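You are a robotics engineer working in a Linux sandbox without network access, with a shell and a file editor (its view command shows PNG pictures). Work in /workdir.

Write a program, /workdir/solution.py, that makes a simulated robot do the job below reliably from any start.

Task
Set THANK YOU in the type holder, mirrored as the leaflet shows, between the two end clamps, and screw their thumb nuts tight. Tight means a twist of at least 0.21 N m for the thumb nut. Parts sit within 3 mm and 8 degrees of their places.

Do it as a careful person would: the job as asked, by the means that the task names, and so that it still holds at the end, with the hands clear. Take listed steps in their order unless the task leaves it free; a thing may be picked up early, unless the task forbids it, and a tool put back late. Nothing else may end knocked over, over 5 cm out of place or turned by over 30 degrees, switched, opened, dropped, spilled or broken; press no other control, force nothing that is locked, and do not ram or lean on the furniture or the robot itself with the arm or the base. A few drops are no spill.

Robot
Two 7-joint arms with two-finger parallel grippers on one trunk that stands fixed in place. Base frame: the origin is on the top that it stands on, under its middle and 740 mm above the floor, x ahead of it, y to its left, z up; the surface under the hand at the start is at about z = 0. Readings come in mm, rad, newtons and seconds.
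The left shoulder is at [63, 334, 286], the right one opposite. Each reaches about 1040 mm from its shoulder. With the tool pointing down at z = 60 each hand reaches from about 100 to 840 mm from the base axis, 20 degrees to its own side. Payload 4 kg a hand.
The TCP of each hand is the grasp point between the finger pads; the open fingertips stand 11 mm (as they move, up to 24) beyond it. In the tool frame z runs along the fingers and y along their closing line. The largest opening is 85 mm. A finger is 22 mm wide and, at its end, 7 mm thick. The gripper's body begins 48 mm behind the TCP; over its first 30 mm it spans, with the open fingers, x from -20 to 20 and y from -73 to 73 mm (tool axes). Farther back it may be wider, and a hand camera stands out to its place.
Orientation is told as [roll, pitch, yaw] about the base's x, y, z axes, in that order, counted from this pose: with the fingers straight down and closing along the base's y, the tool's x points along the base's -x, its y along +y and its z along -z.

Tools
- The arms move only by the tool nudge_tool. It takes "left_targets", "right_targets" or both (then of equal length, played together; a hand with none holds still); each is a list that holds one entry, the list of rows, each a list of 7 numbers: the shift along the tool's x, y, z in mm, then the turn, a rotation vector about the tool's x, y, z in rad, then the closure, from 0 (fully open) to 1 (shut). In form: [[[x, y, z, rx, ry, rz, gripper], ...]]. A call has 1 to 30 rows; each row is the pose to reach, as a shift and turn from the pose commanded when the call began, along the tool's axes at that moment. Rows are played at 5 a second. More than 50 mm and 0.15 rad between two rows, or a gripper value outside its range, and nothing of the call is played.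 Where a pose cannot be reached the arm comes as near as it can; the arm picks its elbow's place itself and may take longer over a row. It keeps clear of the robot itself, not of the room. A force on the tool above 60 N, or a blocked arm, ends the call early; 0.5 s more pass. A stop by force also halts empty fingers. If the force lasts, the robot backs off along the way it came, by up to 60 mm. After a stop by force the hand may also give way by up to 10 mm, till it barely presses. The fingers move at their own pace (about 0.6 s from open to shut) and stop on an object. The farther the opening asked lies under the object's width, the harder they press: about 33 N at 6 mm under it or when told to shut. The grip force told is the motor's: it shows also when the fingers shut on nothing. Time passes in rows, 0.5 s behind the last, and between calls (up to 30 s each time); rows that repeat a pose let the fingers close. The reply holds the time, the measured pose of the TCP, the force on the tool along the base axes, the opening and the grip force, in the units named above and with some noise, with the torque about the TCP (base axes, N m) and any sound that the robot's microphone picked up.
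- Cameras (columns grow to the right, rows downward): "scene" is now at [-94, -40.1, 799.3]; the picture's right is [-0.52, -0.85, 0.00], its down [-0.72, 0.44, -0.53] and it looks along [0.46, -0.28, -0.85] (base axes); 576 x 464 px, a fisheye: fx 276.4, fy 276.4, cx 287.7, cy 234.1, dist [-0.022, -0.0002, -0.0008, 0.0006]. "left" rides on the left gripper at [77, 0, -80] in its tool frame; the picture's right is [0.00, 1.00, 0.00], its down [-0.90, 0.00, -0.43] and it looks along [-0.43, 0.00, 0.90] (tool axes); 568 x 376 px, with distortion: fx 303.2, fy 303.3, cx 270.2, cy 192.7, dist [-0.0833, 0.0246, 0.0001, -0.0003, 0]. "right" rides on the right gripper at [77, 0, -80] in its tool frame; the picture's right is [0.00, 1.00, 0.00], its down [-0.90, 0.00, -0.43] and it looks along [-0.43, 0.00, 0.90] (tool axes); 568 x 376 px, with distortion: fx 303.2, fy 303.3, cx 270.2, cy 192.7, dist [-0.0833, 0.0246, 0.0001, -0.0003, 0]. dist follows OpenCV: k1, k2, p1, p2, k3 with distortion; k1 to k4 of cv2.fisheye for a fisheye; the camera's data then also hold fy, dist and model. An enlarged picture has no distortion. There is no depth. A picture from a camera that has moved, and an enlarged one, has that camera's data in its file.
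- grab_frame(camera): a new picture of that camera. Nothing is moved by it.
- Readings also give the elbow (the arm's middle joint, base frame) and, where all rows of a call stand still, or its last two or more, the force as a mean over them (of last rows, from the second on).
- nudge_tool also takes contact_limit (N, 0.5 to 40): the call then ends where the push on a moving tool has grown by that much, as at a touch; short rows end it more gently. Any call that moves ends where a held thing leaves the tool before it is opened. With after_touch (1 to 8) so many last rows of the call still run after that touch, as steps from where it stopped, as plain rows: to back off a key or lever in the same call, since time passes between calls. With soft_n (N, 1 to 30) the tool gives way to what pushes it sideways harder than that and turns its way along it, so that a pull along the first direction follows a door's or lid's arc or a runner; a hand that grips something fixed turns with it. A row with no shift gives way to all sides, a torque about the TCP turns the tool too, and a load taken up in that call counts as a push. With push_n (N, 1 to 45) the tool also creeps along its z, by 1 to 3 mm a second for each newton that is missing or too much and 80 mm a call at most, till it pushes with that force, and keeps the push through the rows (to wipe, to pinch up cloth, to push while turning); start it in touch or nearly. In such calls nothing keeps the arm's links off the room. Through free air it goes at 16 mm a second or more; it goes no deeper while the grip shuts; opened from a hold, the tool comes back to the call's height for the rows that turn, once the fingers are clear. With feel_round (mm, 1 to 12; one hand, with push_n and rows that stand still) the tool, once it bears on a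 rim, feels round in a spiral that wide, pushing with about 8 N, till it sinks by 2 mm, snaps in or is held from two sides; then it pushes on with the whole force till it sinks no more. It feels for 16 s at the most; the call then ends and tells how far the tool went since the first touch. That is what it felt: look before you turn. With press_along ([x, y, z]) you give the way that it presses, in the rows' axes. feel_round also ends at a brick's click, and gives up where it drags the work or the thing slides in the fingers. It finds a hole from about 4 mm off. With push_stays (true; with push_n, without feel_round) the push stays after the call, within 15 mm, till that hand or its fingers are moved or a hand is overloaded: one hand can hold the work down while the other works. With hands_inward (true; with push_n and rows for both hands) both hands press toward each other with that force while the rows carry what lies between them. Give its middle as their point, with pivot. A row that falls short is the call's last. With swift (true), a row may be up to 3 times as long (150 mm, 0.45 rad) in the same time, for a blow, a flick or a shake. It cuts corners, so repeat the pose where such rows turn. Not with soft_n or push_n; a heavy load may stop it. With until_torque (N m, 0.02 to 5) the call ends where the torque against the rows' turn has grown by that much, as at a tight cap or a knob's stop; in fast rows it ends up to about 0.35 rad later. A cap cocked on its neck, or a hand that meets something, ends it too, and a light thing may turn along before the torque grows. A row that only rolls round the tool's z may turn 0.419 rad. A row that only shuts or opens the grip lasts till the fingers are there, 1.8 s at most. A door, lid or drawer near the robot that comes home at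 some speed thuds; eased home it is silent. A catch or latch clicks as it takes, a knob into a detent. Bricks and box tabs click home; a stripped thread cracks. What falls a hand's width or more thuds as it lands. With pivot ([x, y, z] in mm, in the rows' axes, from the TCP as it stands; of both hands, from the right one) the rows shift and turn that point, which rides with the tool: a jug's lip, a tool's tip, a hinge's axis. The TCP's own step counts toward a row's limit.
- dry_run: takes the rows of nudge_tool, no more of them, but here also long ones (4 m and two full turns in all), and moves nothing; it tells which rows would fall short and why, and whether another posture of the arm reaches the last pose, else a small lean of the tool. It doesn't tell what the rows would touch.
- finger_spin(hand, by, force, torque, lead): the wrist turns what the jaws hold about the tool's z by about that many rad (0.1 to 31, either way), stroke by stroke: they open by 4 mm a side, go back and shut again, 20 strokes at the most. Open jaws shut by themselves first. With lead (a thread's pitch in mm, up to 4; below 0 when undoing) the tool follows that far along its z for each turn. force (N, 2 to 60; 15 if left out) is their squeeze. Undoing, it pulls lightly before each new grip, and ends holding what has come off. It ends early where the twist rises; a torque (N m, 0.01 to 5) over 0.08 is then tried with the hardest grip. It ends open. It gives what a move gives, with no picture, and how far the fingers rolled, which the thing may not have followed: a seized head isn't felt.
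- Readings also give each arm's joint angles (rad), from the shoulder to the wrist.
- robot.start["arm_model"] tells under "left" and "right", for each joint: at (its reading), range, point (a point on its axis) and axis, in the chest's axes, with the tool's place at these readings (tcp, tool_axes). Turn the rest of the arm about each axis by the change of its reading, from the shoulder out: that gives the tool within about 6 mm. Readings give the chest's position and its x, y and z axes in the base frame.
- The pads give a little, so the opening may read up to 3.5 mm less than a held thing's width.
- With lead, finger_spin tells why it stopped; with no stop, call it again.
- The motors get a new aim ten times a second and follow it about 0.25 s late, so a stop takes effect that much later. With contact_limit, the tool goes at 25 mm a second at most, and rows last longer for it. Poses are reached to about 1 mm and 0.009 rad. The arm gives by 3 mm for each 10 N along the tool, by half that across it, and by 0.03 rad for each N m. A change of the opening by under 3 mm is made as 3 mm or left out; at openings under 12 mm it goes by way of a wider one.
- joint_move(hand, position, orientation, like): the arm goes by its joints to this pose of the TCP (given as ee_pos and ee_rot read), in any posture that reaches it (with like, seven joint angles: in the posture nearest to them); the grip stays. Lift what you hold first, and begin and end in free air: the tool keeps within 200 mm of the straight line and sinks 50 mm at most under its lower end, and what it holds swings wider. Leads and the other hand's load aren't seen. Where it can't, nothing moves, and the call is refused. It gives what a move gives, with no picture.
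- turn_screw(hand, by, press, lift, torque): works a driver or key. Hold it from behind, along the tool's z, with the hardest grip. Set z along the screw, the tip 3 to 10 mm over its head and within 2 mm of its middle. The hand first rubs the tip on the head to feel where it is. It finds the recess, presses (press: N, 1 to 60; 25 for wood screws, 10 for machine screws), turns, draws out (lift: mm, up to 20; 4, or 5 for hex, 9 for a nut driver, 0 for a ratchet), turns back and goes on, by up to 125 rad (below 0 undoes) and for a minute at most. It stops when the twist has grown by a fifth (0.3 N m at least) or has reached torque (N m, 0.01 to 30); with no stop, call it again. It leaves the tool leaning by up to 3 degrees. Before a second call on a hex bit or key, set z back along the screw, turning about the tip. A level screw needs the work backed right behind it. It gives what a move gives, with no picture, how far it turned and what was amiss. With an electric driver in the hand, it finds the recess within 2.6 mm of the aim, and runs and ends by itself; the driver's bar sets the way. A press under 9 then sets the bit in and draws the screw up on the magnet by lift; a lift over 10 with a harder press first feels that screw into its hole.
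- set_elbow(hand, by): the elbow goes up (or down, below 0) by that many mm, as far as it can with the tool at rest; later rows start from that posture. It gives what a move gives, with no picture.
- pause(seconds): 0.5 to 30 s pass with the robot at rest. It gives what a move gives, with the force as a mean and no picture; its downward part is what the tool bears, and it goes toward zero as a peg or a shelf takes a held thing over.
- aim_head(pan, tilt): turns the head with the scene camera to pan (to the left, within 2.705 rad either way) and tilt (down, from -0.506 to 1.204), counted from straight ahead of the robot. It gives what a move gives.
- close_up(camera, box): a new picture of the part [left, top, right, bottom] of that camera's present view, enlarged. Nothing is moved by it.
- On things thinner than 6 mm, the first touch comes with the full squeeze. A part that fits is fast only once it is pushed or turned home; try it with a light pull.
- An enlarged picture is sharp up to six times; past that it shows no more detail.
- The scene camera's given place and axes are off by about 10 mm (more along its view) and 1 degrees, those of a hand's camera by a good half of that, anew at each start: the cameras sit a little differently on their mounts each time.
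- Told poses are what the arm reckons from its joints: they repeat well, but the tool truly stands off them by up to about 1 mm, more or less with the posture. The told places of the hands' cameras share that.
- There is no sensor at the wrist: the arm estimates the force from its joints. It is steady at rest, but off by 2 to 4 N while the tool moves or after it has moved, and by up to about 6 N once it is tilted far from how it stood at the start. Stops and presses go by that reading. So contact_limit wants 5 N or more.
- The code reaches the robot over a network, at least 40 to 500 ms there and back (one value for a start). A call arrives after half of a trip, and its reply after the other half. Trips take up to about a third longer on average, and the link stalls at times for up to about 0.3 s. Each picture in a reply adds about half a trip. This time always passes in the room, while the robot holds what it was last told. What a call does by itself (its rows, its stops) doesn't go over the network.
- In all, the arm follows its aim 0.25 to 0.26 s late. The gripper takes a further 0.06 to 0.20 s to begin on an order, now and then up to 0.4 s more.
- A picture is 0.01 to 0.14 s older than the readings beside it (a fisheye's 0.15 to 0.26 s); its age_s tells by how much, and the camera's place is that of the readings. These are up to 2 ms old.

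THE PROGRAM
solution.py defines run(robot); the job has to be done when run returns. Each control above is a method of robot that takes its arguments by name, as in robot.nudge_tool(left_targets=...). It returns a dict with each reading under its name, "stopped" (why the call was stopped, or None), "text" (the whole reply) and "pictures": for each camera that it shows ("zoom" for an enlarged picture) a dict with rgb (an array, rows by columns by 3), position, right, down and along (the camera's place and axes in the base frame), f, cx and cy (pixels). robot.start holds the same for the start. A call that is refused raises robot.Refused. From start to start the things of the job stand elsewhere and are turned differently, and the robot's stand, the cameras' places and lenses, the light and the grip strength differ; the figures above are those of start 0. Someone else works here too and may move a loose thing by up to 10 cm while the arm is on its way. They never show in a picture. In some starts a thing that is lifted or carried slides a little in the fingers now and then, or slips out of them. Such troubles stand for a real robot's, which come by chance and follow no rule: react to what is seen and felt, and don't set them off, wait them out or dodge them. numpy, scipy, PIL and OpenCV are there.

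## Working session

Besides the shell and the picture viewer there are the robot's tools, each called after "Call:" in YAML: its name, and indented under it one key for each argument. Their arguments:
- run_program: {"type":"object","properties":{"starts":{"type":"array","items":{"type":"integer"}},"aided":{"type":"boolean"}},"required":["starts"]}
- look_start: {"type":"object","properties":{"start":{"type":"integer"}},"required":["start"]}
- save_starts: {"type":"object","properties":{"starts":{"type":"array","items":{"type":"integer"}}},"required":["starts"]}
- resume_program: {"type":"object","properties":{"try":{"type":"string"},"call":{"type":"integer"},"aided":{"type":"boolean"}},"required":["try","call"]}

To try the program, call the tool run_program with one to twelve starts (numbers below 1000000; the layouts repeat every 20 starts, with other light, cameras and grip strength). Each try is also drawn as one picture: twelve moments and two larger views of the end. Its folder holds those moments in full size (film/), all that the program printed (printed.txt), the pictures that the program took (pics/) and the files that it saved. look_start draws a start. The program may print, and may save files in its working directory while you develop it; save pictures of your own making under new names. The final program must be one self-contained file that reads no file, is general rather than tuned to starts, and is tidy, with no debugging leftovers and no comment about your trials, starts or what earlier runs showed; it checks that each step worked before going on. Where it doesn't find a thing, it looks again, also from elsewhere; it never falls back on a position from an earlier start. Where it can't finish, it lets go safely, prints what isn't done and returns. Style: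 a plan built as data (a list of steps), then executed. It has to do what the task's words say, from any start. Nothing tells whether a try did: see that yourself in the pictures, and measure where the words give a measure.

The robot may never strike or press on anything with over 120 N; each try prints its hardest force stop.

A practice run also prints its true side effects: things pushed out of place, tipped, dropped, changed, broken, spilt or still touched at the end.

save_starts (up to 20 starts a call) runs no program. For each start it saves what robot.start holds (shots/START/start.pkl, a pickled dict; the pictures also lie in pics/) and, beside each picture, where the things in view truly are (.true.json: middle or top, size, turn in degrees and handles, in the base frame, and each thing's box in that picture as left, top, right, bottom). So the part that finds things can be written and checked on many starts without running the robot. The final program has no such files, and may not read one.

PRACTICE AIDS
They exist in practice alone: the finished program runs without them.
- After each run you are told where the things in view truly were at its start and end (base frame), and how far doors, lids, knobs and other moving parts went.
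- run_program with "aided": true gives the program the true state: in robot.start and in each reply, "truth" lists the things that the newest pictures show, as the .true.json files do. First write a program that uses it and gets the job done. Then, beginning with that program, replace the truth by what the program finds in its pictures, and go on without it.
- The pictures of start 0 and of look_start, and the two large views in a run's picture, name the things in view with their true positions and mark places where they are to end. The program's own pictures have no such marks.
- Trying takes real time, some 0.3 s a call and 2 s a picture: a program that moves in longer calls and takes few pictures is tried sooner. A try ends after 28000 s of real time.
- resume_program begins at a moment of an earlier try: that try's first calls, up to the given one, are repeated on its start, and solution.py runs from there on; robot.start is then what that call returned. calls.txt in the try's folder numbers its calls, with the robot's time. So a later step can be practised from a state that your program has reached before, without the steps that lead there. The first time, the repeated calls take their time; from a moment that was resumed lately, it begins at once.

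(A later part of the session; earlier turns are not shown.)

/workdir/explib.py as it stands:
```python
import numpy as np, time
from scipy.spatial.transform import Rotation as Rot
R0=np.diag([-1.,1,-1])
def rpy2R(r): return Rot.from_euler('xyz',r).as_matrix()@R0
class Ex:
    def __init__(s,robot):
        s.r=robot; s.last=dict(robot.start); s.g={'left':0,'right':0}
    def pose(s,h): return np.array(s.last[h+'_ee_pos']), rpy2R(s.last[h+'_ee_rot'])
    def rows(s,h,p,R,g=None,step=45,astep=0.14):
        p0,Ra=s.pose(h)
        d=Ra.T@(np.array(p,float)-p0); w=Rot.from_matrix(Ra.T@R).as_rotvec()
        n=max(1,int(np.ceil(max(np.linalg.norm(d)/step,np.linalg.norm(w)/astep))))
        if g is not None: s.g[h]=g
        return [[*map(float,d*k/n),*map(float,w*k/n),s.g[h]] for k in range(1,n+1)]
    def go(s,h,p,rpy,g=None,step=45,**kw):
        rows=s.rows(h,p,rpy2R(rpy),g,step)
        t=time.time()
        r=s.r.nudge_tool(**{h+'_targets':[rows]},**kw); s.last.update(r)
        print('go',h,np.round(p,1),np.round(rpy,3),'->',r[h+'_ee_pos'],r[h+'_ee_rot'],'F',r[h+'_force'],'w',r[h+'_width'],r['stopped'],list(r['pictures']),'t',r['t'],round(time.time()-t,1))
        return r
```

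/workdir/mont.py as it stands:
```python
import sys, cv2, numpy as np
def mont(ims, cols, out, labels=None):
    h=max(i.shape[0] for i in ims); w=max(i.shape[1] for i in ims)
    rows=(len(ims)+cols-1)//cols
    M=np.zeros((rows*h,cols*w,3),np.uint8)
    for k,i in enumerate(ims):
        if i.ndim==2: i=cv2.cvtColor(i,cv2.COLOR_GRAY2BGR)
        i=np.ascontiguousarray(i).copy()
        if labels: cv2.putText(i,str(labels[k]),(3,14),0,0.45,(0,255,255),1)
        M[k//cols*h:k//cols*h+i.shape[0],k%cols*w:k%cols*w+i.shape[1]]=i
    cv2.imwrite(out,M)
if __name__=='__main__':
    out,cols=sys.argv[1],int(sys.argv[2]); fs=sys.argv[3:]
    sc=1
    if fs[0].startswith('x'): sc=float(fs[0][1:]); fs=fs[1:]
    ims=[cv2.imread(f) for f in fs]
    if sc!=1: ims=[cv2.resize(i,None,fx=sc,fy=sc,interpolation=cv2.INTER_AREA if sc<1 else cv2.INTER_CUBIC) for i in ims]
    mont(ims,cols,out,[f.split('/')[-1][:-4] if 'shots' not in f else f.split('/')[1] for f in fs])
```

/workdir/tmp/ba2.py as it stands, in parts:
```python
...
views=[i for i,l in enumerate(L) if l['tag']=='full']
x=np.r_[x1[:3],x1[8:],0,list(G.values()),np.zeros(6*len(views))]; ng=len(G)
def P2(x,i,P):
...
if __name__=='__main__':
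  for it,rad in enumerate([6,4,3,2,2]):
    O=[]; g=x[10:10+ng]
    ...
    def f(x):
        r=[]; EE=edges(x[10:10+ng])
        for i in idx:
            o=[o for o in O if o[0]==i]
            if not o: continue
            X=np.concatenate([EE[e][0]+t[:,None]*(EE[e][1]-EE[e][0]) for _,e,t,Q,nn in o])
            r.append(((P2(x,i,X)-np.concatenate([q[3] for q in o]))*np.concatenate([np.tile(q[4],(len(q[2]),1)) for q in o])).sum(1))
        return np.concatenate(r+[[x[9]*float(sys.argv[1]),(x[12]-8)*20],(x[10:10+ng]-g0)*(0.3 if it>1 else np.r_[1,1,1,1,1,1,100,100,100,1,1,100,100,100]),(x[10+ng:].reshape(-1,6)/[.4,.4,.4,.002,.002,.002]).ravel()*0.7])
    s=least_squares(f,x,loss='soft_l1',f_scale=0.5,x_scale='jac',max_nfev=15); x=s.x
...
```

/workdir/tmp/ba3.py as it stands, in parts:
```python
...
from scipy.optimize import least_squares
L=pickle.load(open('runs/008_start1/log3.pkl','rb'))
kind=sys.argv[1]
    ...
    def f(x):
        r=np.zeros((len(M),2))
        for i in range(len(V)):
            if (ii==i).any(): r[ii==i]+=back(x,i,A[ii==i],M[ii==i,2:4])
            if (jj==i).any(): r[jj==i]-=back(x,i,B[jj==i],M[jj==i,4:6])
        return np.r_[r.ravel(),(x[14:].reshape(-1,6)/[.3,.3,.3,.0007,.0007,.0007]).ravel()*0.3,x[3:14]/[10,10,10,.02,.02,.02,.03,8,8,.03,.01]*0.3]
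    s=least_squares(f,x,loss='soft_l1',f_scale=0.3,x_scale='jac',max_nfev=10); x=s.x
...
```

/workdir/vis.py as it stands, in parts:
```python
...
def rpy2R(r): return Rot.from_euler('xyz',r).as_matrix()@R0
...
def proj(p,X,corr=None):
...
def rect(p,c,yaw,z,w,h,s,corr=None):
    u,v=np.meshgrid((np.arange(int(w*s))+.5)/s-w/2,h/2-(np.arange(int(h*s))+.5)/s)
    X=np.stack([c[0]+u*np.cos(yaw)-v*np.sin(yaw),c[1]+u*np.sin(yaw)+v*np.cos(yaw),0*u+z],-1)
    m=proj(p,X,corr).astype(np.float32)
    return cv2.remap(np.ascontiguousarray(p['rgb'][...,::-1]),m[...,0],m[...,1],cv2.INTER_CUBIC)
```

Call:
run_program:
  starts: [1]

```text
start 1: the program ran to its end; ended at 82 s after 65 calls; force stops 0; side effects: none; picture: runs/009_start1/film.png
truly, at the start (base frame, mm): letter t block middle [558.0, -511.0, 14.0], turned -43.0 degrees; letter h block middle [414.0, 126.0, 14.0], turned 176.0 degrees; letter a block middle [231.0, -298.0, 14.0], turned 164.0 degrees; letter n block middle [403.0, 22.0, 14.0], turned 49.0 degrees; letter k block middle [170.0, -256.0, 14.0], turned 129.0 degrees; heart block middle [511.0, 297.0, 14.0], turned 58.0 degrees; letter y block middle [371.0, -354.0, 14.0], turned 92.0 degrees; letter o block middle [146.0, -52.0, 14.0], turned -169.0 degrees; letter u block middle [222.0, -238.0, 14.0], turned 91.0 degrees; heart block middle [238.0, 42.0, 14.0], turned 96.0 degrees; end clamp middle [296.0, 266.0, 5.0], turned 114.0 degrees; end clamp middle [286.0, -493.0, 5.0], turned -74.0 degrees; thumb nut middle [441.0, 216.0, 7.0], turned -88.0 degrees; thumb nut middle [400.0, -523.0, 7.0], turned -26.0 degrees; leaflet middle [560.0, -77.0, 133.0], turned -88.0 degrees
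truly, at the end (base frame, mm): letter h block middle [414.0, 126.0, 14.0], turned 176.0 degrees; letter a block middle [231.0, -298.0, 14.0], turned 164.0 degrees; letter n block middle [403.0, 22.0, 14.0], turned 49.0 degrees; letter k block middle [170.0, -256.0, 14.0], turned 129.0 degrees; heart block middle [511.0, 297.0, 14.0], turned 58.0 degrees; letter y block middle [371.0, -354.0, 14.0], turned 92.0 degrees; letter o block middle [146.0, -52.0, 14.0], turned -169.0 degrees; letter u block middle [222.0, -238.0, 14.0], turned 91.0 degrees; heart block middle [238.0, 42.0, 14.0], turned 96.0 degrees; end clamp middle [296.0, 266.0, 5.0], turned 114.0 degrees; end clamp middle [286.0, -493.0, 5.0], turned -74.0 degrees; thumb nut middle [441.0, 216.0, 7.0], turned -88.0 degrees; thumb nut middle [400.0, -523.0, 7.0], turned -26.0 degrees; leaflet middle [560.0, -77.0, 133.0], turned -88.0 degrees
] [0 0 0] -> [501.5, 215.0, 90.1] [0.0, 0.003, 0.0] F [0.5, 0.8, -2.3] w 85.1 None [] t 16.9 1.9
go left [431 216  60] [0 0 0] -> [430.5, 215.4, 59.7] [-0.003, -0.002, -0.002] F [0.1, -0.8, -1.6] w 85.1 None [] t 19.9 1.0
go left [400 400 330] [0 0 0] -> [399.1, 399.5, 331.5] [0.005, -0.002, -0.002] F [-1.1, -1.6, -2.5] w 85.1 None [] t 24.2 2.1
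go right [ 400 -400  300] [0.  0.  0.5] -> [399.4, -400.4, 299.8] [-0.003, -0.002, 0.505] F [0.9, -0.9, 1.1] w 85.1 None [] t 25.9 2.4
go right [400 -77 300] [0.  0.  0.6] -> [401.8, -77.7, 300.1] [0.005, 0.0, 0.592] F [0.8, 0.6, -0.1] w 85.1 None [] t 28.9 2.9
go right [400  30 230] [ 0.  -0.3  0.4] -> [399.4, 30.4, 230.0] [-0.003, -0.3, 0.403] F [-0.1, 0.3, 1.0] w 85.1 None [] t 32.4 1.8
go right [ 400 -180  230] [ 0.  -0.3  0.4] -> [400.4, -178.6, 230.1] [-0.002, -0.299, 0.403] F [-0.4, -0.5, -0.4] w 85.1 None [] t 36.5 2.3
go right [380 -77 200] [ 0.  -0.6  0.5] -> [379.5, -77.8, 200.5] [0.002, -0.6, 0.499] F [-0.4, 0.9, 2.9] w 85.1 None [] t 40.6 2.8
go right [470 -77 330] [0.  0.2 0.6] -> [470.2, -77.4, 330.4] [-0.002, 0.203, 0.599] F [0.4, -0.2, -1.1] w 85.1 None [] t 45.2 2.8
go right [420 -77 280] [ 0.  -0.1  1.3] -> [419.1, -76.8, 279.6] [0.0, -0.096, 1.302] F [2.6, 0.7, 0.8] w 85.1 None [] t 48.8 2.1
go right [ 420 -177  280] [ 0.  -0.1  0. ] -> [420.7, -177.1, 279.4] [0.003, -0.105, 0.002] F [1.3, 0.5, 0.1] w 85.1 None [] t 53.3 3.1
go right [400 -77 240] [ 0.3 -0.2  0.6] -> [399.7, -76.9, 239.6] [0.298, -0.201, 0.603] F [-0.2, -0.1, 1.7] w 85.1 None [] t 57.0 2.4
go right [400 -77 240] [-0.3 -0.2  0.6] -> [399.5, -76.4, 240.2] [-0.296, -0.195, 0.597] F [0.2, -0.3, -1.0] w 85.1 None [] t 60.5 1.7
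go right [ 220 -160   80] [0.  0.  1.2] -> [221.2, -161.3, 79.6] [-0.007, -0.002, 1.206] F [0.9, 0.2, 1.2] w 85.1 None [] t 64.2 2.2
go right [ 240 -130  100] [0.  0.3 1.1] -> [240.3, -129.9, 99.2] [0.002, 0.304, 1.098] F [-0.1, 0.1, -1.0] w 85.1 None [] t 67.3 1.3
go right [ 324 -150  120] [0.   0.   1.57] -> [323.9, -150.0, 120.6] [0.002, 0.002, 1.571] F [1.4, -0.2, -1.4] w 85.1 None [] t 70.8 2.1
go right [ 274 -290   70] [ 0.   -0.5   1.57] -> [273.9, -289.5, 69.6] [-0.009, -0.504, 1.578] F [1.7, 0.2, -0.5] w 85.1 None [] t 73.9 4.7
go right [ 324 -290   70] [ 0.   -0.5   1.57] -> [324.4, -290.7, 69.6] [0.006, -0.503, 1.571] F [-1.7, -0.5, 0.7] w 85.1 None [] t 76.7 1.4
go right [ 374 -290   70] [ 0.   -0.5   1.57] -> [374.4, -289.7, 69.7] [0.004, -0.494, 1.562] F [-0.8, 0.1, 0.1] w 85.1 None [] t 79.6 1.5
```

```bash
cd /workdir; sed 's#runs/008_start1/log3.pkl#runs/009_start1/log4.pkl#' tmp/ba3.py > tmp/ba4.py; python3 tmp/ba4.py z1 | sed -n 4p; python3 - <<'EOF'
from vis import *
L=pickle.load(open('runs/009_start1/log4.pkl','rb'))
mont([l['pic']['rgb'][...,::-1] for l in L if l['tag'][0]=='end'],3,'tmp/a.png')
EOF
```

```text
1111 [462.3256, 0.0363, 1.0471, 0.6866, 2.7086, -4.5098, 0.0086, 0.0073, -0.0104, -0.0008, -0.6569, 0.0271, -0.0005, 0.001] 0.028
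```

View /workdir/tmp/a.png

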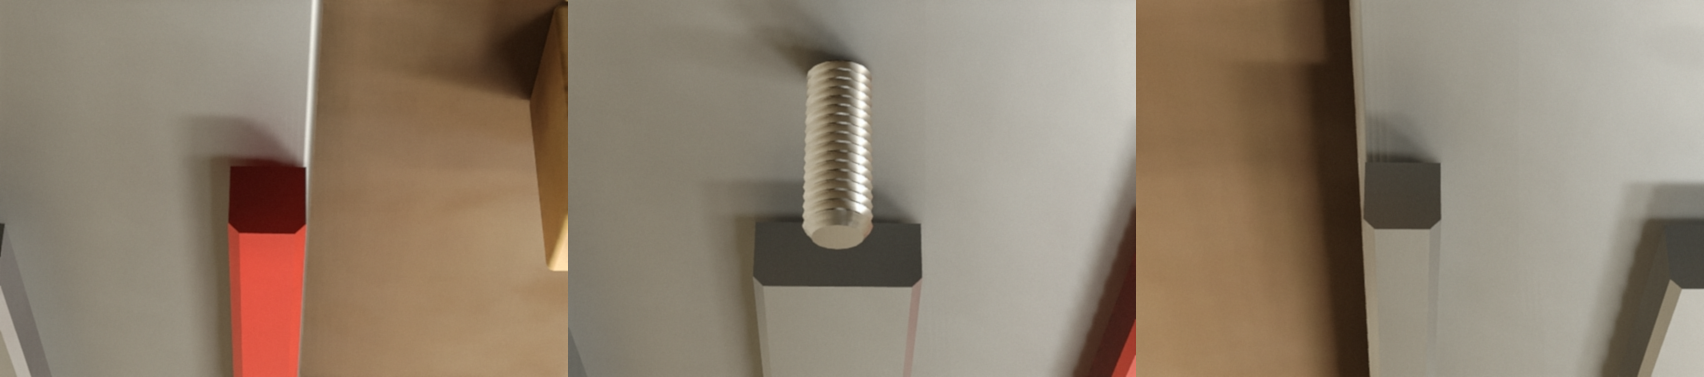

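```bash
cd /workdir; sed -i 's#\[10,10,10,.02,.02,.02,.03,8,8,.03,.01\]#[10,10,10,.02,.02,.02,.00001,.001,.001,.00001,.01]#' tmp/ba4.py; python3 tmp/ba4.py z1 | sed -n 4p
cat > tmp/ba5.py <<'EOF'
import sys; sys.path.insert(0,'/workdir')
from vis import *
from scipy.optimize import least_squares
L=pickle.load(open('runs/009_start1/log4.pkl','rb')); L2=pickle.load(open('runs/006_start1/log2.pkl','rb'))
c=np.array(eval(sys.argv[1]))
E=[l['pic'] for l in L if l['tag'][0]=='end']; S=[l['pic'] for l in L2 if l['tag'][0]=='stud']
def back(p,px,z):
    return least_squares(lambda x:proj(p,[x[0],x[1],z],c)-px,[324,-150.]).x
# stud tip triangulation
def tri(obs): 
    s=least_squares(lambda x:np.concatenate([proj(p,x,c)-px for p,px in obs]),[324,-150.,20]); return s.x.round(2),s.fun.round(1)
print('studA',tri([(S[0],(270,203)),(S[1],(263.5,248))]))
mont([p['rgb'][...,::-1] for p in S[2:]],2,'tmp/a.png')
for z in (8,):
  for p,pts in [(E[0],[(231,167),(305.5,167)]),(E[1],[(187.5,224),(352.5,224)]),(E[2],[(230,162),(304,163)])]:
    P=[back(p,q,z) for q in pts]; print(np.round(P,2).tolist(),np.linalg.norm(P[0]-P[1]).round(2))
for p,base,pts in [(E[0],(231,167),[(229,224),(239.5,233.5),(297,233.5),(306,224)]),(E[1],(187.5,224),[(185,277),(196,286.5),(343,287),(354,277)]),(E[2],(230,162),[(228,219),(238.5,228.5),(295,229),(305,220)])]:
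    b=back(p,base,8)
    print([least_squares(lambda x:proj(p,[x[0],b[1],x[1]],c)-q,[324,20.]).x.round(2).tolist() for q in pts])
EOF
python3 tmp/ba5.py "[0.69,2.71,-4.6,0.0086,0.0094,-0.0104]"
```

```text
1125 [462.1607, 0.0361, 1.0474, 1.2793, 2.8056, -5.0284, 0.0089, 0.0081, -0.0107, 0.0, -0.0, -0.0, -0.0, 0.0014] 0.028
studA (array([324.6 , -49.9 ,  32.11]), array([ 0.3,  0. , -0.3, -0. ]))
[[279.8, -223.96], [269.58, -224.25]] 10.22
[[336.79, -205.32], [312.25, -205.64]] 24.55
[[379.5, -224.28], [369.3, -224.07]] 10.2
[[279.8, 16.69], [278.36, 18.08], [270.71, 17.96], [269.51, 16.53]]
[[336.8, 16.52], [335.14, 17.99], [313.86, 17.94], [312.23, 16.37]]
[[379.57, 16.75], [378.14, 18.15], [370.59, 18.2], [369.25, 16.86]]
```

View /workdir/tmp/a.png

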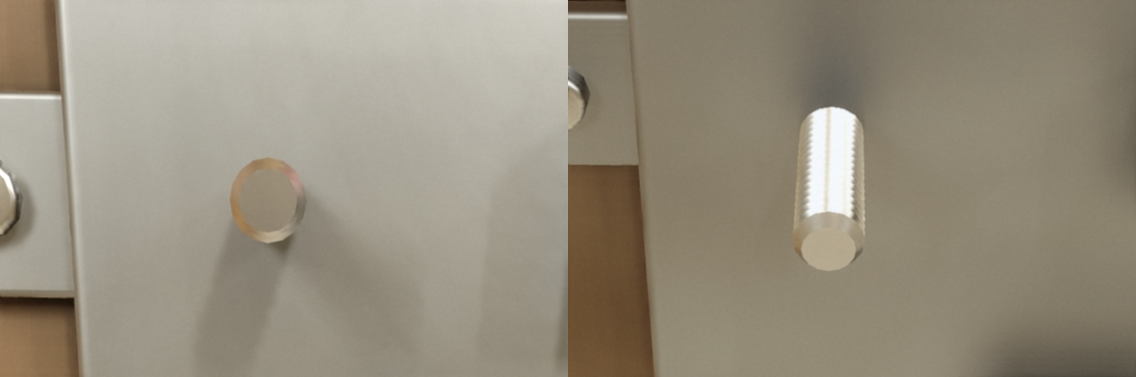

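```bash
cd /workdir; sed -i 's/^G=dict.*/G=dict(L=124,W=56,zp=10,rl=77.5,ro=54.8,ri=44.8,zr=20,ch=1.5,cz=1.5,bl=59,bw=12,zb=20,bc=1.5,bz=1.5)/; s/(x\[12\]-8)\*20/(x[12]-8)*0/; s/^x=np.r_\[x1\[:3\],x1\[8:\]/x=np.r_[324.6,-149.9,-1.5726,1.28,2.8,-5.03,0.0089,0.0081,-0.0107/; s#\[.4,.4,.4,.002,.002,.002\]#[.25,.25,.25,.0005,.0005,.0005]#; s#(x\[10:10+ng\]-g0)\*#(x[3:9]-[1.28,2.8,-5.03,0.0089,0.0081,-0.0107])/[.2,.2,.2,.0004,.0004,.0004],(x[10:10+ng]-g0)*#; s/\[6,4,3,2,2\]/[4,3,2,2]/' tmp/ba2.py; sed -i 's/    if p.get(.model.)==.radial.:/    if "model" not in p: uv=uv*[1,1.0013]\n&/' vis.py; python3 tmp/ba2.py 100000 | tail -10
python3 - <<'EOF'
from vis import *
from scipy.optimize import least_squares
L2=pickle.load(open('runs/006_start1/log2.pkl','rb')); S=[l['pic'] for l in L2 if l['tag'][0]=='stud']
c=np.array([1.28,2.8,-5.03,0.0089,0.0081,-0.0107])
def tri(obs): 
    s=least_squares(lambda x:np.concatenate([proj(p,x,c)-px for p,px in obs]),[324,-150.,20]); return s.x.round(2),s.fun.round(1)
print(tri([(S[0],(270,203)),(S[1],(263.5,248))]),tri([(S[2],(268,199.5)),(S[3],(260.5,248))]))
EOF
```

```text
[324.4199, -149.7242, -1.5728, 1.0465, 2.759, -5.0298, 0.0076, 0.0082, -0.0107, 0.0] {'L': 123.7, 'W': 55.34, 'zp': 10.77, 'rl': 77.77, 'ro': 54.97, 'ri': 44.75, 'zr': 20.84, 'ch': 1.44, 'cz': 1.77, 'bl': 59.03, 'bw': 12.01, 'zb': 20.73, 'bc': 1.5, 'bz': 1.69} 0.188
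[324.2201, -149.7112, -1.5727, 1.1199, 2.694, -5.0446, 0.0075, 0.0081, -0.0107, 0.0] {'L': 123.67, 'W': 55.3, 'zp': 10.85, 'rl': 77.78, 'ro': 54.94, 'ri': 44.7, 'zr': 20.77, 'ch': 1.48, 'cz': 1.64, 'bl': 59.03, 'bw': 12.01, 'zb': 20.82, 'bc': 1.47, 'bz': 1.7} 0.164
[[-0.  -0.1 -0.1  1.  -0.5 -0.1]
 [ 0.   0.  -0.  -0.1  0.1  0.3]
 [ 0.1  0.3 -0.  -0.   0.4  0.2]
 [-0.4 -0.1 -0.  -1.3  3.  -0.1]
 [ 0.1 -0.  -0.1 -1.9 -0.4 -0.4]
 [-0.4 -0.1 -0.   1.2  1.1 -0.2]
 [-0.5 -0.1  0.3 -0.3 -0.3 -0.1]
 [ 0.  -0.1  0.1 -0.6 -0.1  0.5]]
(array([324.52, -49.46,  32.37]), array([ 0.3,  0. , -0.3, -0. ])) (array([ 324.37, -249.36,   32.22]), array([-0.3, -0. ,  0.3,  0. ]))
```

```bash
cd /workdir
python3 - <<'EOF'
from vis import *
L=pickle.load(open('runs/006_start1/log2.pkl','rb'))+pickle.load(open('runs/009_start1/log4.pkl','rb'))
C={'right':np.array([1.2,2.75,-5.03,0.008,0.0081,-0.0107]),'left':np.array([-4.00,1.46,8.19,-0.0072,-0.0006,-0.0052])}
ims=[];lab=[];seen=set()
from scipy.ndimage import label,find_objects
for k,l in enumerate(L):
    t=l['tag']
    if t[0] not in ('t','h','a','n','k','y','o','u','heart') or (t[0] in 'hk' and k<19): continue
    z=29+(0.7 if l['h']=='right' else -0.7)
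    c=np.array(t[1:3],float); yaw=np.radians(t[3])
    im=rect(l['pic'],c,yaw,z,36,42,10,C[l['h']])
    f=im.astype(float); m=((f[...,2]<110)&(f[...,2]-f[...,0]<22)&(f.sum(-1)>40)) if t[0]!='heart' else f[...,2]>2*f[...,1]
    lb,n=label(m); big=np.argmax(np.bincount(lb.ravel())[1:])+1; ys,xs=np.nonzero(lb==big)
    u=((xs.min()+xs.max()+1)/20-18); v=21-(ys.min()+ys.max()+1)/20
    print(t[0],'size',(xs.max()-xs.min()+1)/10,(ys.max()-ys.min()+1)/10,'off',round(u,2),round(v,2))
    c=c+[u*np.cos(yaw)-v*np.sin(yaw),u*np.sin(yaw)+v*np.cos(yaw)]
    im=rect(l['pic'],c,yaw,z,28,36,10,C[l['h']])
    for x in range(0,281,20):
        for y in range(0,361,20): cv2.circle(im,(x,y),0,(255,0,0) if (x-140)%100 and (y-180)%100 else (0,255,0),-1)
    ims.append(im)
mont(ims,6,'tmp/a.png')
EOF
```

```text
t size 19.2 25.1 off -0.5 0.85
y size 18.9 25.1 off 1.25 -0.25
a size 18.7 24.9 off -0.15 -1.25
u size 19.1 25.1 off 0.45 -0.25
o size 14.4 20.6 off -3.5 1.9
heart size 19.8 19.1 off 0.5 -1.25
n size 19.5 25.2 off 0.65 0.9
h size 19.8 25.7 off 0.4 0.55
h size 20.0 25.4 off 0.8 0.5
k size 4.1 11.7 off 7.95 -8.05
k size 4.2 11.7 off 8.7 -9.45
```

View /workdir/tmp/a.png

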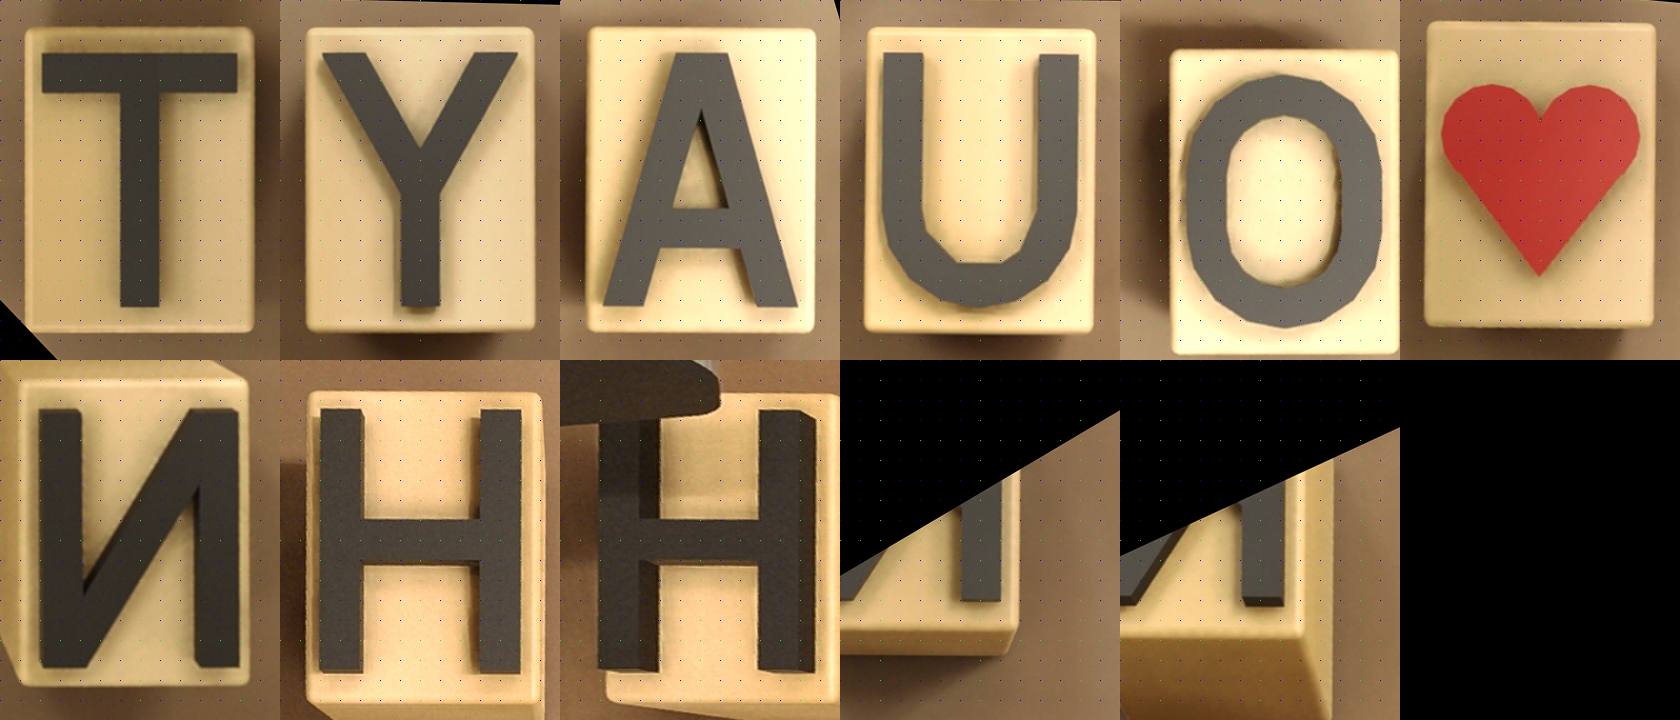

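```bash
cd /workdir; python3 - <<'EOF'
from vis import *
from scipy.ndimage import label,binary_fill_holes,map_coordinates,gaussian_filter
L=pickle.load(open('runs/006_start1/log2.pkl','rb'))+pickle.load(open('runs/009_start1/log4.pkl','rb'))
C={'right':np.array([1.2,2.75,-5.03,0.008,0.0081,-0.0107]),'left':np.array([-4.00,1.46,8.19,-0.0072,-0.0006,-0.0052])}
for name,z0 in(('nut',14),('clamp',10)):
  for h in C:
    V=[l for l in L if l['tag'][0]==name and l['h']==h]
    for z in (z0-3,z0,z0+3):
        o=[]
        for l in V:
            t=l['tag']; im=rect(l['pic'],t[1:3],np.radians(t[3]),z,70,100,8,C[h]).astype(float)
            if name=='nut':
                m=gaussian_filter(im[...,2],1); c=m[400-30:400+30,280-30:280+30]; ring=np.median(m[400-70:400+70,280-70:280+70])
                hole=(m<(ring+np.percentile(c,30))/2); lb,n=label(hole); ys,xs=np.nonzero(lb==lb[400,280])
                o.append(np.round([xs.mean()/8-35,50-ys.mean()/8,2*np.sqrt(len(xs)/np.pi)/8],2).tolist())
            else:
                b=gaussian_filter(im[...,0]-im[...,2],1)
                def edge(line): 
                    k=np.nonzero(line>0)[0]; return round(k[0]/8,1),round((k[-1]+1)/8,1)
                o.append((edge(b[350]),edge(b[:,100]),edge(b[:,280])))
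        print(name,h,z,o)
EOF
```

```text
nut right 11 [[0.61, 0.87, 8.69], [1.32, 0.78, 8.77], [1.01, 0.91, 8.69]]
nut right 14 [[0.64, 0.9, 8.54], [-0.65, 0.77, 8.59], [0.16, 0.93, 8.5]]
nut right 17 [[0.66, 0.94, 8.36], [-2.63, 0.76, 8.4], [-0.71, 0.95, 8.31]]
nut left 11 [[-0.32, -1.01, 8.35], [1.45, -1.25, 8.96]]
nut left 14 [[-0.54, -1.09, 8.18], [-0.63, -1.32, 8.72]]
nut left 17 [[-0.77, -1.17, 8.01], [-2.72, -1.4, 8.52]]
clamp right 7 [((np.float64(5.5), np.float64(62.5)), (np.float64(5.2), np.float64(70.8)), (np.float64(36.4), np.float64(62.8))), ((np.float64(5.5), np.float64(62.6)), (np.float64(5.0), np.float64(94.9)), (np.float64(36.0), np.float64(66.4))), ((np.float64(5.5), np.float64(62.6)), (np.float64(4.9), np.float64(93.1)), (np.float64(36.0), np.float64(62.6)))]
clamp right 10 [((np.float64(6.0), np.float64(62.0)), (np.float64(6.1), np.float64(70.2)), (np.float64(36.6), np.float64(62.5))), ((np.float64(5.8), np.float64(61.5)), (np.float64(7.8), np.float64(95.8)), (np.float64(38.1), np.float64(67.9))), ((np.float64(5.9), np.float64(61.8)), (np.float64(6.6), np.float64(93.0)), (np.float64(37.1), np.float64(63.1)))]
clamp right 13 [((np.float64(6.5), np.float64(61.5)), (np.float64(6.9), np.float64(69.9)), (np.float64(36.9), np.float64(62.2))), ((np.float64(5.9), np.float64(60.4)), (np.float64(10.5), np.float64(96.5)), (np.float64(40.2), np.float64(69.2))), ((np.float64(6.4), np.float64(61.0)), (np.float64(8.4), np.float64(92.8)), (np.float64(38.1), np.float64(63.6)))]
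clamp left 7 [((np.float64(5.8), np.float64(63.2)), (np.float64(4.2), np.float64(93.2)), (np.float64(35.8), np.float64(62.2))), ((np.float64(5.4), np.float64(63.1)), (np.float64(4.6), np.float64(94.5)), (np.float64(32.8), np.float64(63.4)))]
clamp left 10 [((np.float64(6.2), np.float64(62.8)), (np.float64(4.9), np.float64(92.1)), (np.float64(35.8), np.float64(61.8))), ((np.float64(6.8), np.float64(63.1)), (np.float64(3.9), np.float64(91.6)), (np.float64(31.2), np.float64(61.2)))]
clamp left 13 [((np.float64(6.9), np.float64(62.2)), (np.float64(5.5), np.float64(91.1)), (np.float64(35.8), np.float64(61.2))), ((np.float64(8.1), np.float64(63.1)), (np.float64(3.1), np.float64(88.8)), (np.float64(29.9), np.float64(59.0)))]
```

```bash
cd /workdir
cat explib.py > solution.py; cat >> solution.py <<'EOF'
import pickle
def run(robot):
    e=Ex(robot); log=[]
    def nd(h,rows,**k):
        r=robot.nudge_tool(**{h+'_targets':[rows]},**k); e.last.update(r); return r
    def show(tag,h='right'): print(tag,e.last[h+'_ee_pos'],e.last[h+'_ee_rot'],e.last[h+'_force'],e.last[h+'_width'],e.last['stopped'],e.last['t'])
    e.go('right',[324,-200,100],[0,0,1.57],g=1)
    for k in range(2): e.last.update(robot.pause(seconds=0.5)); show('pause')
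    for d in [(0,0,0)]*2+[(.3,0,0)]*4+[(-.3,0,0)]*4+[(0,.5,0)]*3+[(0,-.5,0)]*3: nd('right',[[*d,0,0,0,1]]); show(d)
    for n in (1,4,10):
        nd('right',[[0,0,30*(k+1)/n,0,0,0,1] for k in range(n)]); show(('down',n)); nd('right',[[0,0,-30,0,0,0,1]]); show('up')
    for p in ([295,-230,45],[324,-150,55],[324,-330,35]):
        e.go('right',[p[0],p[1],70],[0,0,1.57]); e.go('right',p,[0,0,1.57])
        r=nd('right',[[0,0,k+1,0,0,0,1] for k in range(20)],contact_limit=6); show('touch'); 
        e.last.update(robot.pause(seconds=0.5)); show('pause')
        nd('right',[[0,0,0,0,0,0,1]]); show('zero')
        for k in range(3): nd('right',[[0,0,-0.7,0,0,0,1]]); show('back')
        e.go('right',[p[0],p[1],70],[0,0,1.57])
    print([l for l in r['text'].split('\n') if 'left' not in l and 'chest' not in l][-4:])
    for yaw,g in ((1.57,0.5),(0,0.5),(3.1,0)):
        e.go('right',[400,-250,120],[0,0,yaw],g=g); e.last.update(robot.pause(seconds=0.5))
        r=robot.close_up(camera='scene',box=[300,190,420,310]); log.append((dict(e.last),r['pictures']['zoom']))
    def polar(az,r,z,psi): return [60+r*np.cos(az),-330+r*np.sin(az),z],[0,0,az+psi]
    for az,r,z,psi in [(0,350,120,3.1),(0,350,120,5.5),(0.9,400,100,4),(0.9,400,100,1.5),(-0.5,600,100,.8),(0.8,300,100,1),(-0.3,500,100,3),(0.8,300,100,5),(0,350,100,3)]:
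        q=e.go('right',*polar(az,r,z,psi)); print('   ',psi,q['right_joint angles'],q['right_elbow'])
    t=time.time(); q=robot.set_elbow(hand='right',by=200); e.last.update(q); print(q['right_joint angles'],q['right_elbow'],q['right_ee_pos'],q['t'],time.time()-t)
    pickle.dump(log,open('log5.pkl','wb'))
EOF
```

```text
(no output)
```

Call:
run_program:
  starts: [1]

```text
start 1: the program ran to its end; ended at 112 s after 71 calls; force stops 0; side effects: none; picture: runs/010_start1/film.png
truly, at the start (base frame, mm): letter t block middle [558.0, -511.0, 14.0], turned -43.0 degrees; letter h block middle [414.0, 126.0, 14.0], turned 176.0 degrees; letter a block middle [231.0, -298.0, 14.0], turned 164.0 degrees; letter n block middle [403.0, 22.0, 14.0], turned 49.0 degrees; letter k block middle [170.0, -256.0, 14.0], turned 129.0 degrees; heart block middle [511.0, 297.0, 14.0], turned 58.0 degrees; letter y block middle [371.0, -354.0, 14.0], turned 92.0 degrees; letter o block middle [146.0, -52.0, 14.0], turned -169.0 degrees; letter u block middle [222.0, -238.0, 14.0], turned 91.0 degrees; heart block middle [238.0, 42.0, 14.0], turned 96.0 degrees; end clamp middle [296.0, 266.0, 5.0], turned 114.0 degrees; end clamp middle [286.0, -493.0, 5.0], turned -74.0 degrees; thumb nut middle [441.0, 216.0, 7.0], turned -88.0 degrees; thumb nut middle [400.0, -523.0, 7.0], turned -26.0 degrees; leaflet middle [560.0, -77.0, 133.0], turned -88.0 degrees
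truly, at the end (base frame, mm): letter t block middle [558.0, -511.0, 14.0], turned -43.0 degrees; letter h block middle [414.0, 126.0, 14.0], turned 176.0 degrees; letter a block middle [231.0, -298.0, 14.0], turned 164.0 degrees; letter n block middle [403.0, 22.0, 14.0], turned 49.0 degrees; letter k block middle [170.0, -256.0, 14.0], turned 129.0 degrees; heart block middle [511.0, 297.0, 14.0], turned 58.0 degrees; letter y block middle [371.0, -354.0, 14.0], turned 92.0 degrees; letter o block middle [146.0, -52.0, 14.0], turned -169.0 degrees; letter u block middle [222.0, -238.0, 14.0], turned 91.0 degrees; heart block middle [238.0, 42.0, 14.0], turned 96.0 degrees; end clamp middle [296.0, 266.0, 5.0], turned 114.0 degrees; end clamp middle [286.0, -493.0, 5.0], turned -74.0 degrees; thumb nut middle [441.0, 216.0, 7.0], turned -88.0 degrees; thumb nut middle [400.0, -523.0, 7.0], turned -26.0 degrees; leaflet middle [560.0, -77.0, 133.0], turned -88.0 degrees
"]
go right [ 400 -250  120] [0.   0.   1.57] -> [400.9, -249.3, 121.2] [-0.001, 0.004, 1.571] F [1.3, -2.6, 0.0] w 42.9 None [] t 63.1 2.6
go right [ 400 -250  120] [0 0 0] -> [399.8, -250.4, 119.4] [-0.001, 0.0, -0.002] F [0.6, -0.3, 0.1] w 42.9 None [] t 67.7 3.2
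go right [ 400 -250  120] [0.  0.  3.1] -> [400.3, -249.6, 119.7] [0.002, -0.002, 3.102] F [0.9, 0.4, -1.0] w 84.7 None [] t 74.6 4.5
go right [ 410. -330.  120.] [0.  0.  3.1] -> [410.4, -330.3, 120.3] [-0.005, 0.007, 3.105] F [0.3, -0.1, -0.1] w 84.7 None [] t 77.5 1.5
    3.1 [-0.017, 0.375, -0.01, 2.101, -0.002, 0.658, -0.028] [214.0, -338.0, 677.1]
go right [ 410. -330.  120.] [0.  0.  5.5] -> [410.2, -330.0, 119.5] [-0.002, -0.002, -0.783] F [0.3, -1.1, -0.1] w 84.7 None [] t 81.8 4.7
    5.5 [-0.49, 0.471, -0.653, 2.079, 0.431, 0.724, 1.92] [221.9, -423.9, 662.9]
go right [308.6 -16.7 100. ] [0.  0.  4.9] -> [308.1, -15.3, 100.6] [-0.002, -0.005, -1.386] F [2.3, -2.0, -0.9] w 84.7 None [] t 84.2 3.2
    4 [0.595, 0.553, -0.431, 1.941, 0.34, 0.724, 0.525] [244.0, -211.8, 645.1]
go right [308.6 -16.7 100. ] [0.  0.  2.4] -> [309.9, -17.7, 100.3] [-0.004, -0.009, 2.396] F [1.0, 0.8, -0.8] w 84.7 None [] t 88.5 4.0
    1.5 [1.068, 0.504, 0.251, 1.972, -0.206, 0.686, -1.433] [163.9, -153.0, 652.9]
go right [ 586.5 -617.7  100. ] [0.  0.  0.3] -> [589.0, -615.4, 103.8] [-0.005, -0.002, 0.302] F [2.2, 0.6, -0.8] w 84.7 None [] t 93.0 5.3
    0.8 [-0.147, 0.953, 0.757, 1.206, -0.641, 1.21, -1.941] [401.2, -387.1, 525.9]
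go right [ 269.  -114.8  100. ] [0.  0.  1.8] -> [268.5, -116.3, 100.0] [0.0, -0.004, 1.801] F [0.9, -0.2, 2.4] w 84.7 None [] t 97.2 4.1
    1 [1.127, 0.354, 0.426, 2.29, -0.288, 0.541, -1.819] [128.9, -198.1, 679.0]
go right [ 537.7 -477.8  100. ] [0.  0.  2.7] -> [538.1, -478.5, 101.3] [0.005, -0.002, 2.702] F [1.2, 1.6, 0.0] w 84.7 None [] t 100.3 4.0
    3 [-0.19, 0.674, 0.176, 1.611, -0.138, 0.873, -0.023] [317.0, -385.0, 614.1]
go right [ 269.  -114.8  100. ] [0.  0.  5.8] -> [268.1, -113.3, 98.6] [0.002, -0.007, -0.483] F [1.3, -1.8, -0.5] w 84.7 None [] t 105.6 5.7
    5 [0.272, 0.447, -0.693, 2.257, 0.529, 0.593, 1.293] [234.0, -289.0, 667.0]
go right [ 410. -330.  100.] [0 0 3] -> [410.5, -330.3, 99.3] [-0.002, -0.005, 2.995] F [-0.5, 0.8, 0.1] w 84.7 None [] t 110.5 6.1
    3 [0.051, 0.428, 0.075, 2.117, -0.059, 0.606, -0.08] [235.0, -327.0, 669.0]
[0.051, 0.428, 0.073, 2.117, -0.058, 0.604, -0.08] [235.0, -327.0, 669.0] [410.4, -330.3, 99.2] 111.5 0.9185361862182617
```

```bash
cd /workdir; head -58 runs/010_start1/printed.txt | grep -v '^go' | cut -c1-420; python3 - <<'EOF'
from vis import *
L=pickle.load(open('runs/010_start1/log5.pkl','rb'))
ims=[]
for rd,p in L:
    im=np.ascontiguousarray(p['rgb'][...,::-1]); P=np.array(rd['right_ee_pos']); R=rpy2R(rd['right_ee_rot'])
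    for z in range(-200,30,20):
        for a in range(-100,121,20):
            X=[a,0,z] if abs(rd['right_ee_rot'][2]-1.57)<.1 else [0,a,z]
            q=proj(p,P+R@X); cv2.circle(im,(int(q[0]),int(q[1])),1,(0,0,255) if a==0 or z==0 else (0,255,0),-1)
    ims.append(im)
mont(ims,3,'tmp/a.png')
EOF
```

```text
pause [324.3, -199.7, 99.6] [0.004, 0.0, 1.569] [0.1, -1.0, -1.2] 0.0 None 4.3
pause [324.0, -200.0, 99.8] [0.004, 0.0, 1.569] [0.0, -1.0, -1.2] 0.0 None 5.5
(0, 0, 0) [324.0, -199.9, 99.8] [0.004, 0.0, 1.569] [0.1, -1.0, -1.2] 0.0 None 6.4
(0, 0, 0) [324.0, -199.9, 99.8] [0.004, 0.0, 1.569] [0.1, -1.0, -1.3] 0.0 None 7.3
(0.3, 0, 0) [324.0, -199.9, 99.8] [0.004, 0.0, 1.569] [0.1, -1.0, -1.3] 0.0 None 8.2
(0.3, 0, 0) [324.2, -200.7, 99.6] [0.004, 0.0, 1.567] [0.3, -1.0, -1.2] 0.0 None 9.1
(0.3, 0, 0) [324.2, -200.6, 99.7] [0.004, 0.0, 1.569] [0.3, -1.0, -1.2] 0.0 None 10.1
(0.3, 0, 0) [324.2, -200.7, 99.6] [0.004, 0.0, 1.569] [0.3, -1.0, -1.2] 0.0 None 11.0
(-0.3, 0, 0) [324.2, -200.6, 99.7] [0.004, 0.0, 1.569] [0.3, -1.0, -1.2] 0.0 None 11.9
(-0.3, 0, 0) [324.2, -200.6, 99.7] [0.004, 0.0, 1.569] [0.2, -1.0, -1.2] 0.0 None 12.8
(-0.3, 0, 0) [324.2, -200.7, 99.6] [0.004, 0.0, 1.569] [0.3, -1.0, -1.2] 0.0 None 13.7
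(-0.3, 0, 0) [324.0, -199.7, 99.6] [0.004, 0.0, 1.569] [0.1, -0.7, -0.6] 0.0 None 14.7
(0, 0.5, 0) [324.0, -199.7, 99.6] [0.004, 0.0, 1.569] [0.0, -0.6, -0.5] 0.0 None 15.6
(0, 0.5, 0) [323.3, -199.6, 99.6] [0.004, 0.0, 1.569] [0.5, 0.9, -0.9] 0.0 None 16.5
(0, 0.5, 0) [323.3, -199.7, 99.6] [0.004, 0.0, 1.569] [0.5, 0.9, -0.8] 0.0 None 17.4
(0, -0.5, 0) [323.3, -199.7, 99.6] [0.004, 0.0, 1.569] [0.5, 0.9, -0.8] 0.0 None 18.3
(0, -0.5, 0) [324.2, -199.7, 99.6] [0.004, 0.0, 1.569] [2.1, 0.8, -0.6] 0.0 None 19.2
(0, -0.5, 0) [324.2, -199.7, 99.5] [0.004, 0.0, 1.569] [2.1, 0.9, -0.6] 0.0 None 20.3
('down', 1) [324.4, -200.4, 69.7] [0.005, 0.002, 1.567] [-0.3, 1.8, 1.3] 0.0 None 21.2
up [324.2, -200.3, 99.8] [0.0, 0.0, 1.569] [-0.1, 0.2, -1.7] 0.0 None 22.1
('down', 4) [324.8, -199.9, 69.8] [0.004, 0.0, 1.569] [0.8, 1.1, 0.7] 0.0 None 23.6
up [324.5, -200.0, 100.0] [0.0, 0.0, 1.568] [0.6, 0.3, -1.7] 0.0 None 24.5
('down', 10) [324.3, -199.8, 69.7] [0.004, 0.002, 1.567] [0.1, -1.8, -0.8] 0.0 None 27.3
up [324.2, -199.9, 100.1] [0.002, 0.0, 1.567] [1.1, -0.1, -1.1] 0.0 None 28.2
touch [295.4, -230.2, 35.7] [0.005, 0.002, 1.571] [1.2, -0.1, 1.5] 0.0 stopped in row 11 (right hand): the force on the tool changed by as much as was asked; the commanded pose now lies on the row's line, as far along as the tool got 33.2
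pause [295.4, -230.2, 35.7] [0.005, 0.002, 1.571] [1.1, -0.1, 1.4] 0.0 None 34.4
zero [295.4, -230.2, 35.7] [0.005, 0.002, 1.571] [1.0, -0.1, 1.3] 0.0 None 35.3
back [295.9, -229.8, 36.8] [0.003, 0.002, 1.571] [-0.4, 0.5, 1.1] 0.0 None 36.2
back [295.4, -230.2, 37.3] [0.005, 0.002, 1.571] [0.1, 1.3, -0.7] 0.0 None 37.2
back [295.4, -230.3, 38.4] [0.005, 0.002, 1.571] [0.3, 0.7, -0.4] 0.0 None 38.2
touch [324.7, -150.2, 46.0] [0.002, -0.008, 1.571] [1.7, -0.2, 2.5] 0.0 stopped in row 12 (right hand): the force on the tool changed by as much as was asked; the commanded pose now lies on the row's line, as far along as the tool got 44.3
pause [324.7, -150.2, 46.1] [0.002, -0.008, 1.571] [1.6, -0.3, 2.2] 0.0 None 45.5
zero [324.7, -150.2, 46.1] [0.002, -0.008, 1.571] [1.6, -0.2, 2.2] 0.0 None 46.5
back [324.6, -150.3, 46.5] [0.002, -0.008, 1.571] [1.1, -0.7, 2.4] 0.0 None 47.5
back [324.7, -150.4, 47.4] [0.002, -0.008, 1.571] [2.1, -0.9, 1.1] 0.0 None 48.4
back [324.8, -150.3, 48.2] [0.002, -0.008, 1.571] [2.1, 1.0, -1.8] 0.0 None 49.3
touch [324.4, -330.6, 23.7] [0.002, 0.002, 1.571] [0.8, 0.7, 1.0] 0.0 stopped in row 13 (right hand): the force on the tool changed by as much as was asked; the commanded pose now lies on the row's line, as far along as the tool got 56.0
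pause [324.3, -330.5, 23.7] [0.002, 0.002, 1.571] [0.8, 0.9, 0.8] 0.0 None 57.2
zero [324.3, -330.5, 23.7] [0.002, 0.002, 1.571] [0.7, 0.9, 0.8] 0.0 None 58.1
back [324.3, -330.3, 24.7] [0.002, 0.002, 1.571] [1.0, -0.5, -0.7] 0.0 None 59.0
back [324.4, -330.3, 24.7] [0.002, 0.003, 1.571] [1.0, -0.5, -0.7] 0.0 None 59.9
back [324.5, -330.4, 25.7] [0.002, 0.002, 1.571] [1.5, -1.1, -0.5] 0.0 None 60.9
['right_elbow: [280.1, -316.9, 644.0]', "right joints allow a turn about the tool's z of: [2.793, -6.109]", 'head pan, tilt: [-0.037, 0.836]', "stopped in row 13 (right hand): the force on the tool changed by as much as was asked; the commanded pose now lies on the row's line, as far along as the tool got"]
    3.1 [-0.017, 0.375, -0.01, 2.101, -0.002, 0.658, -0.028] [214.0, -338.0, 677.1]
```

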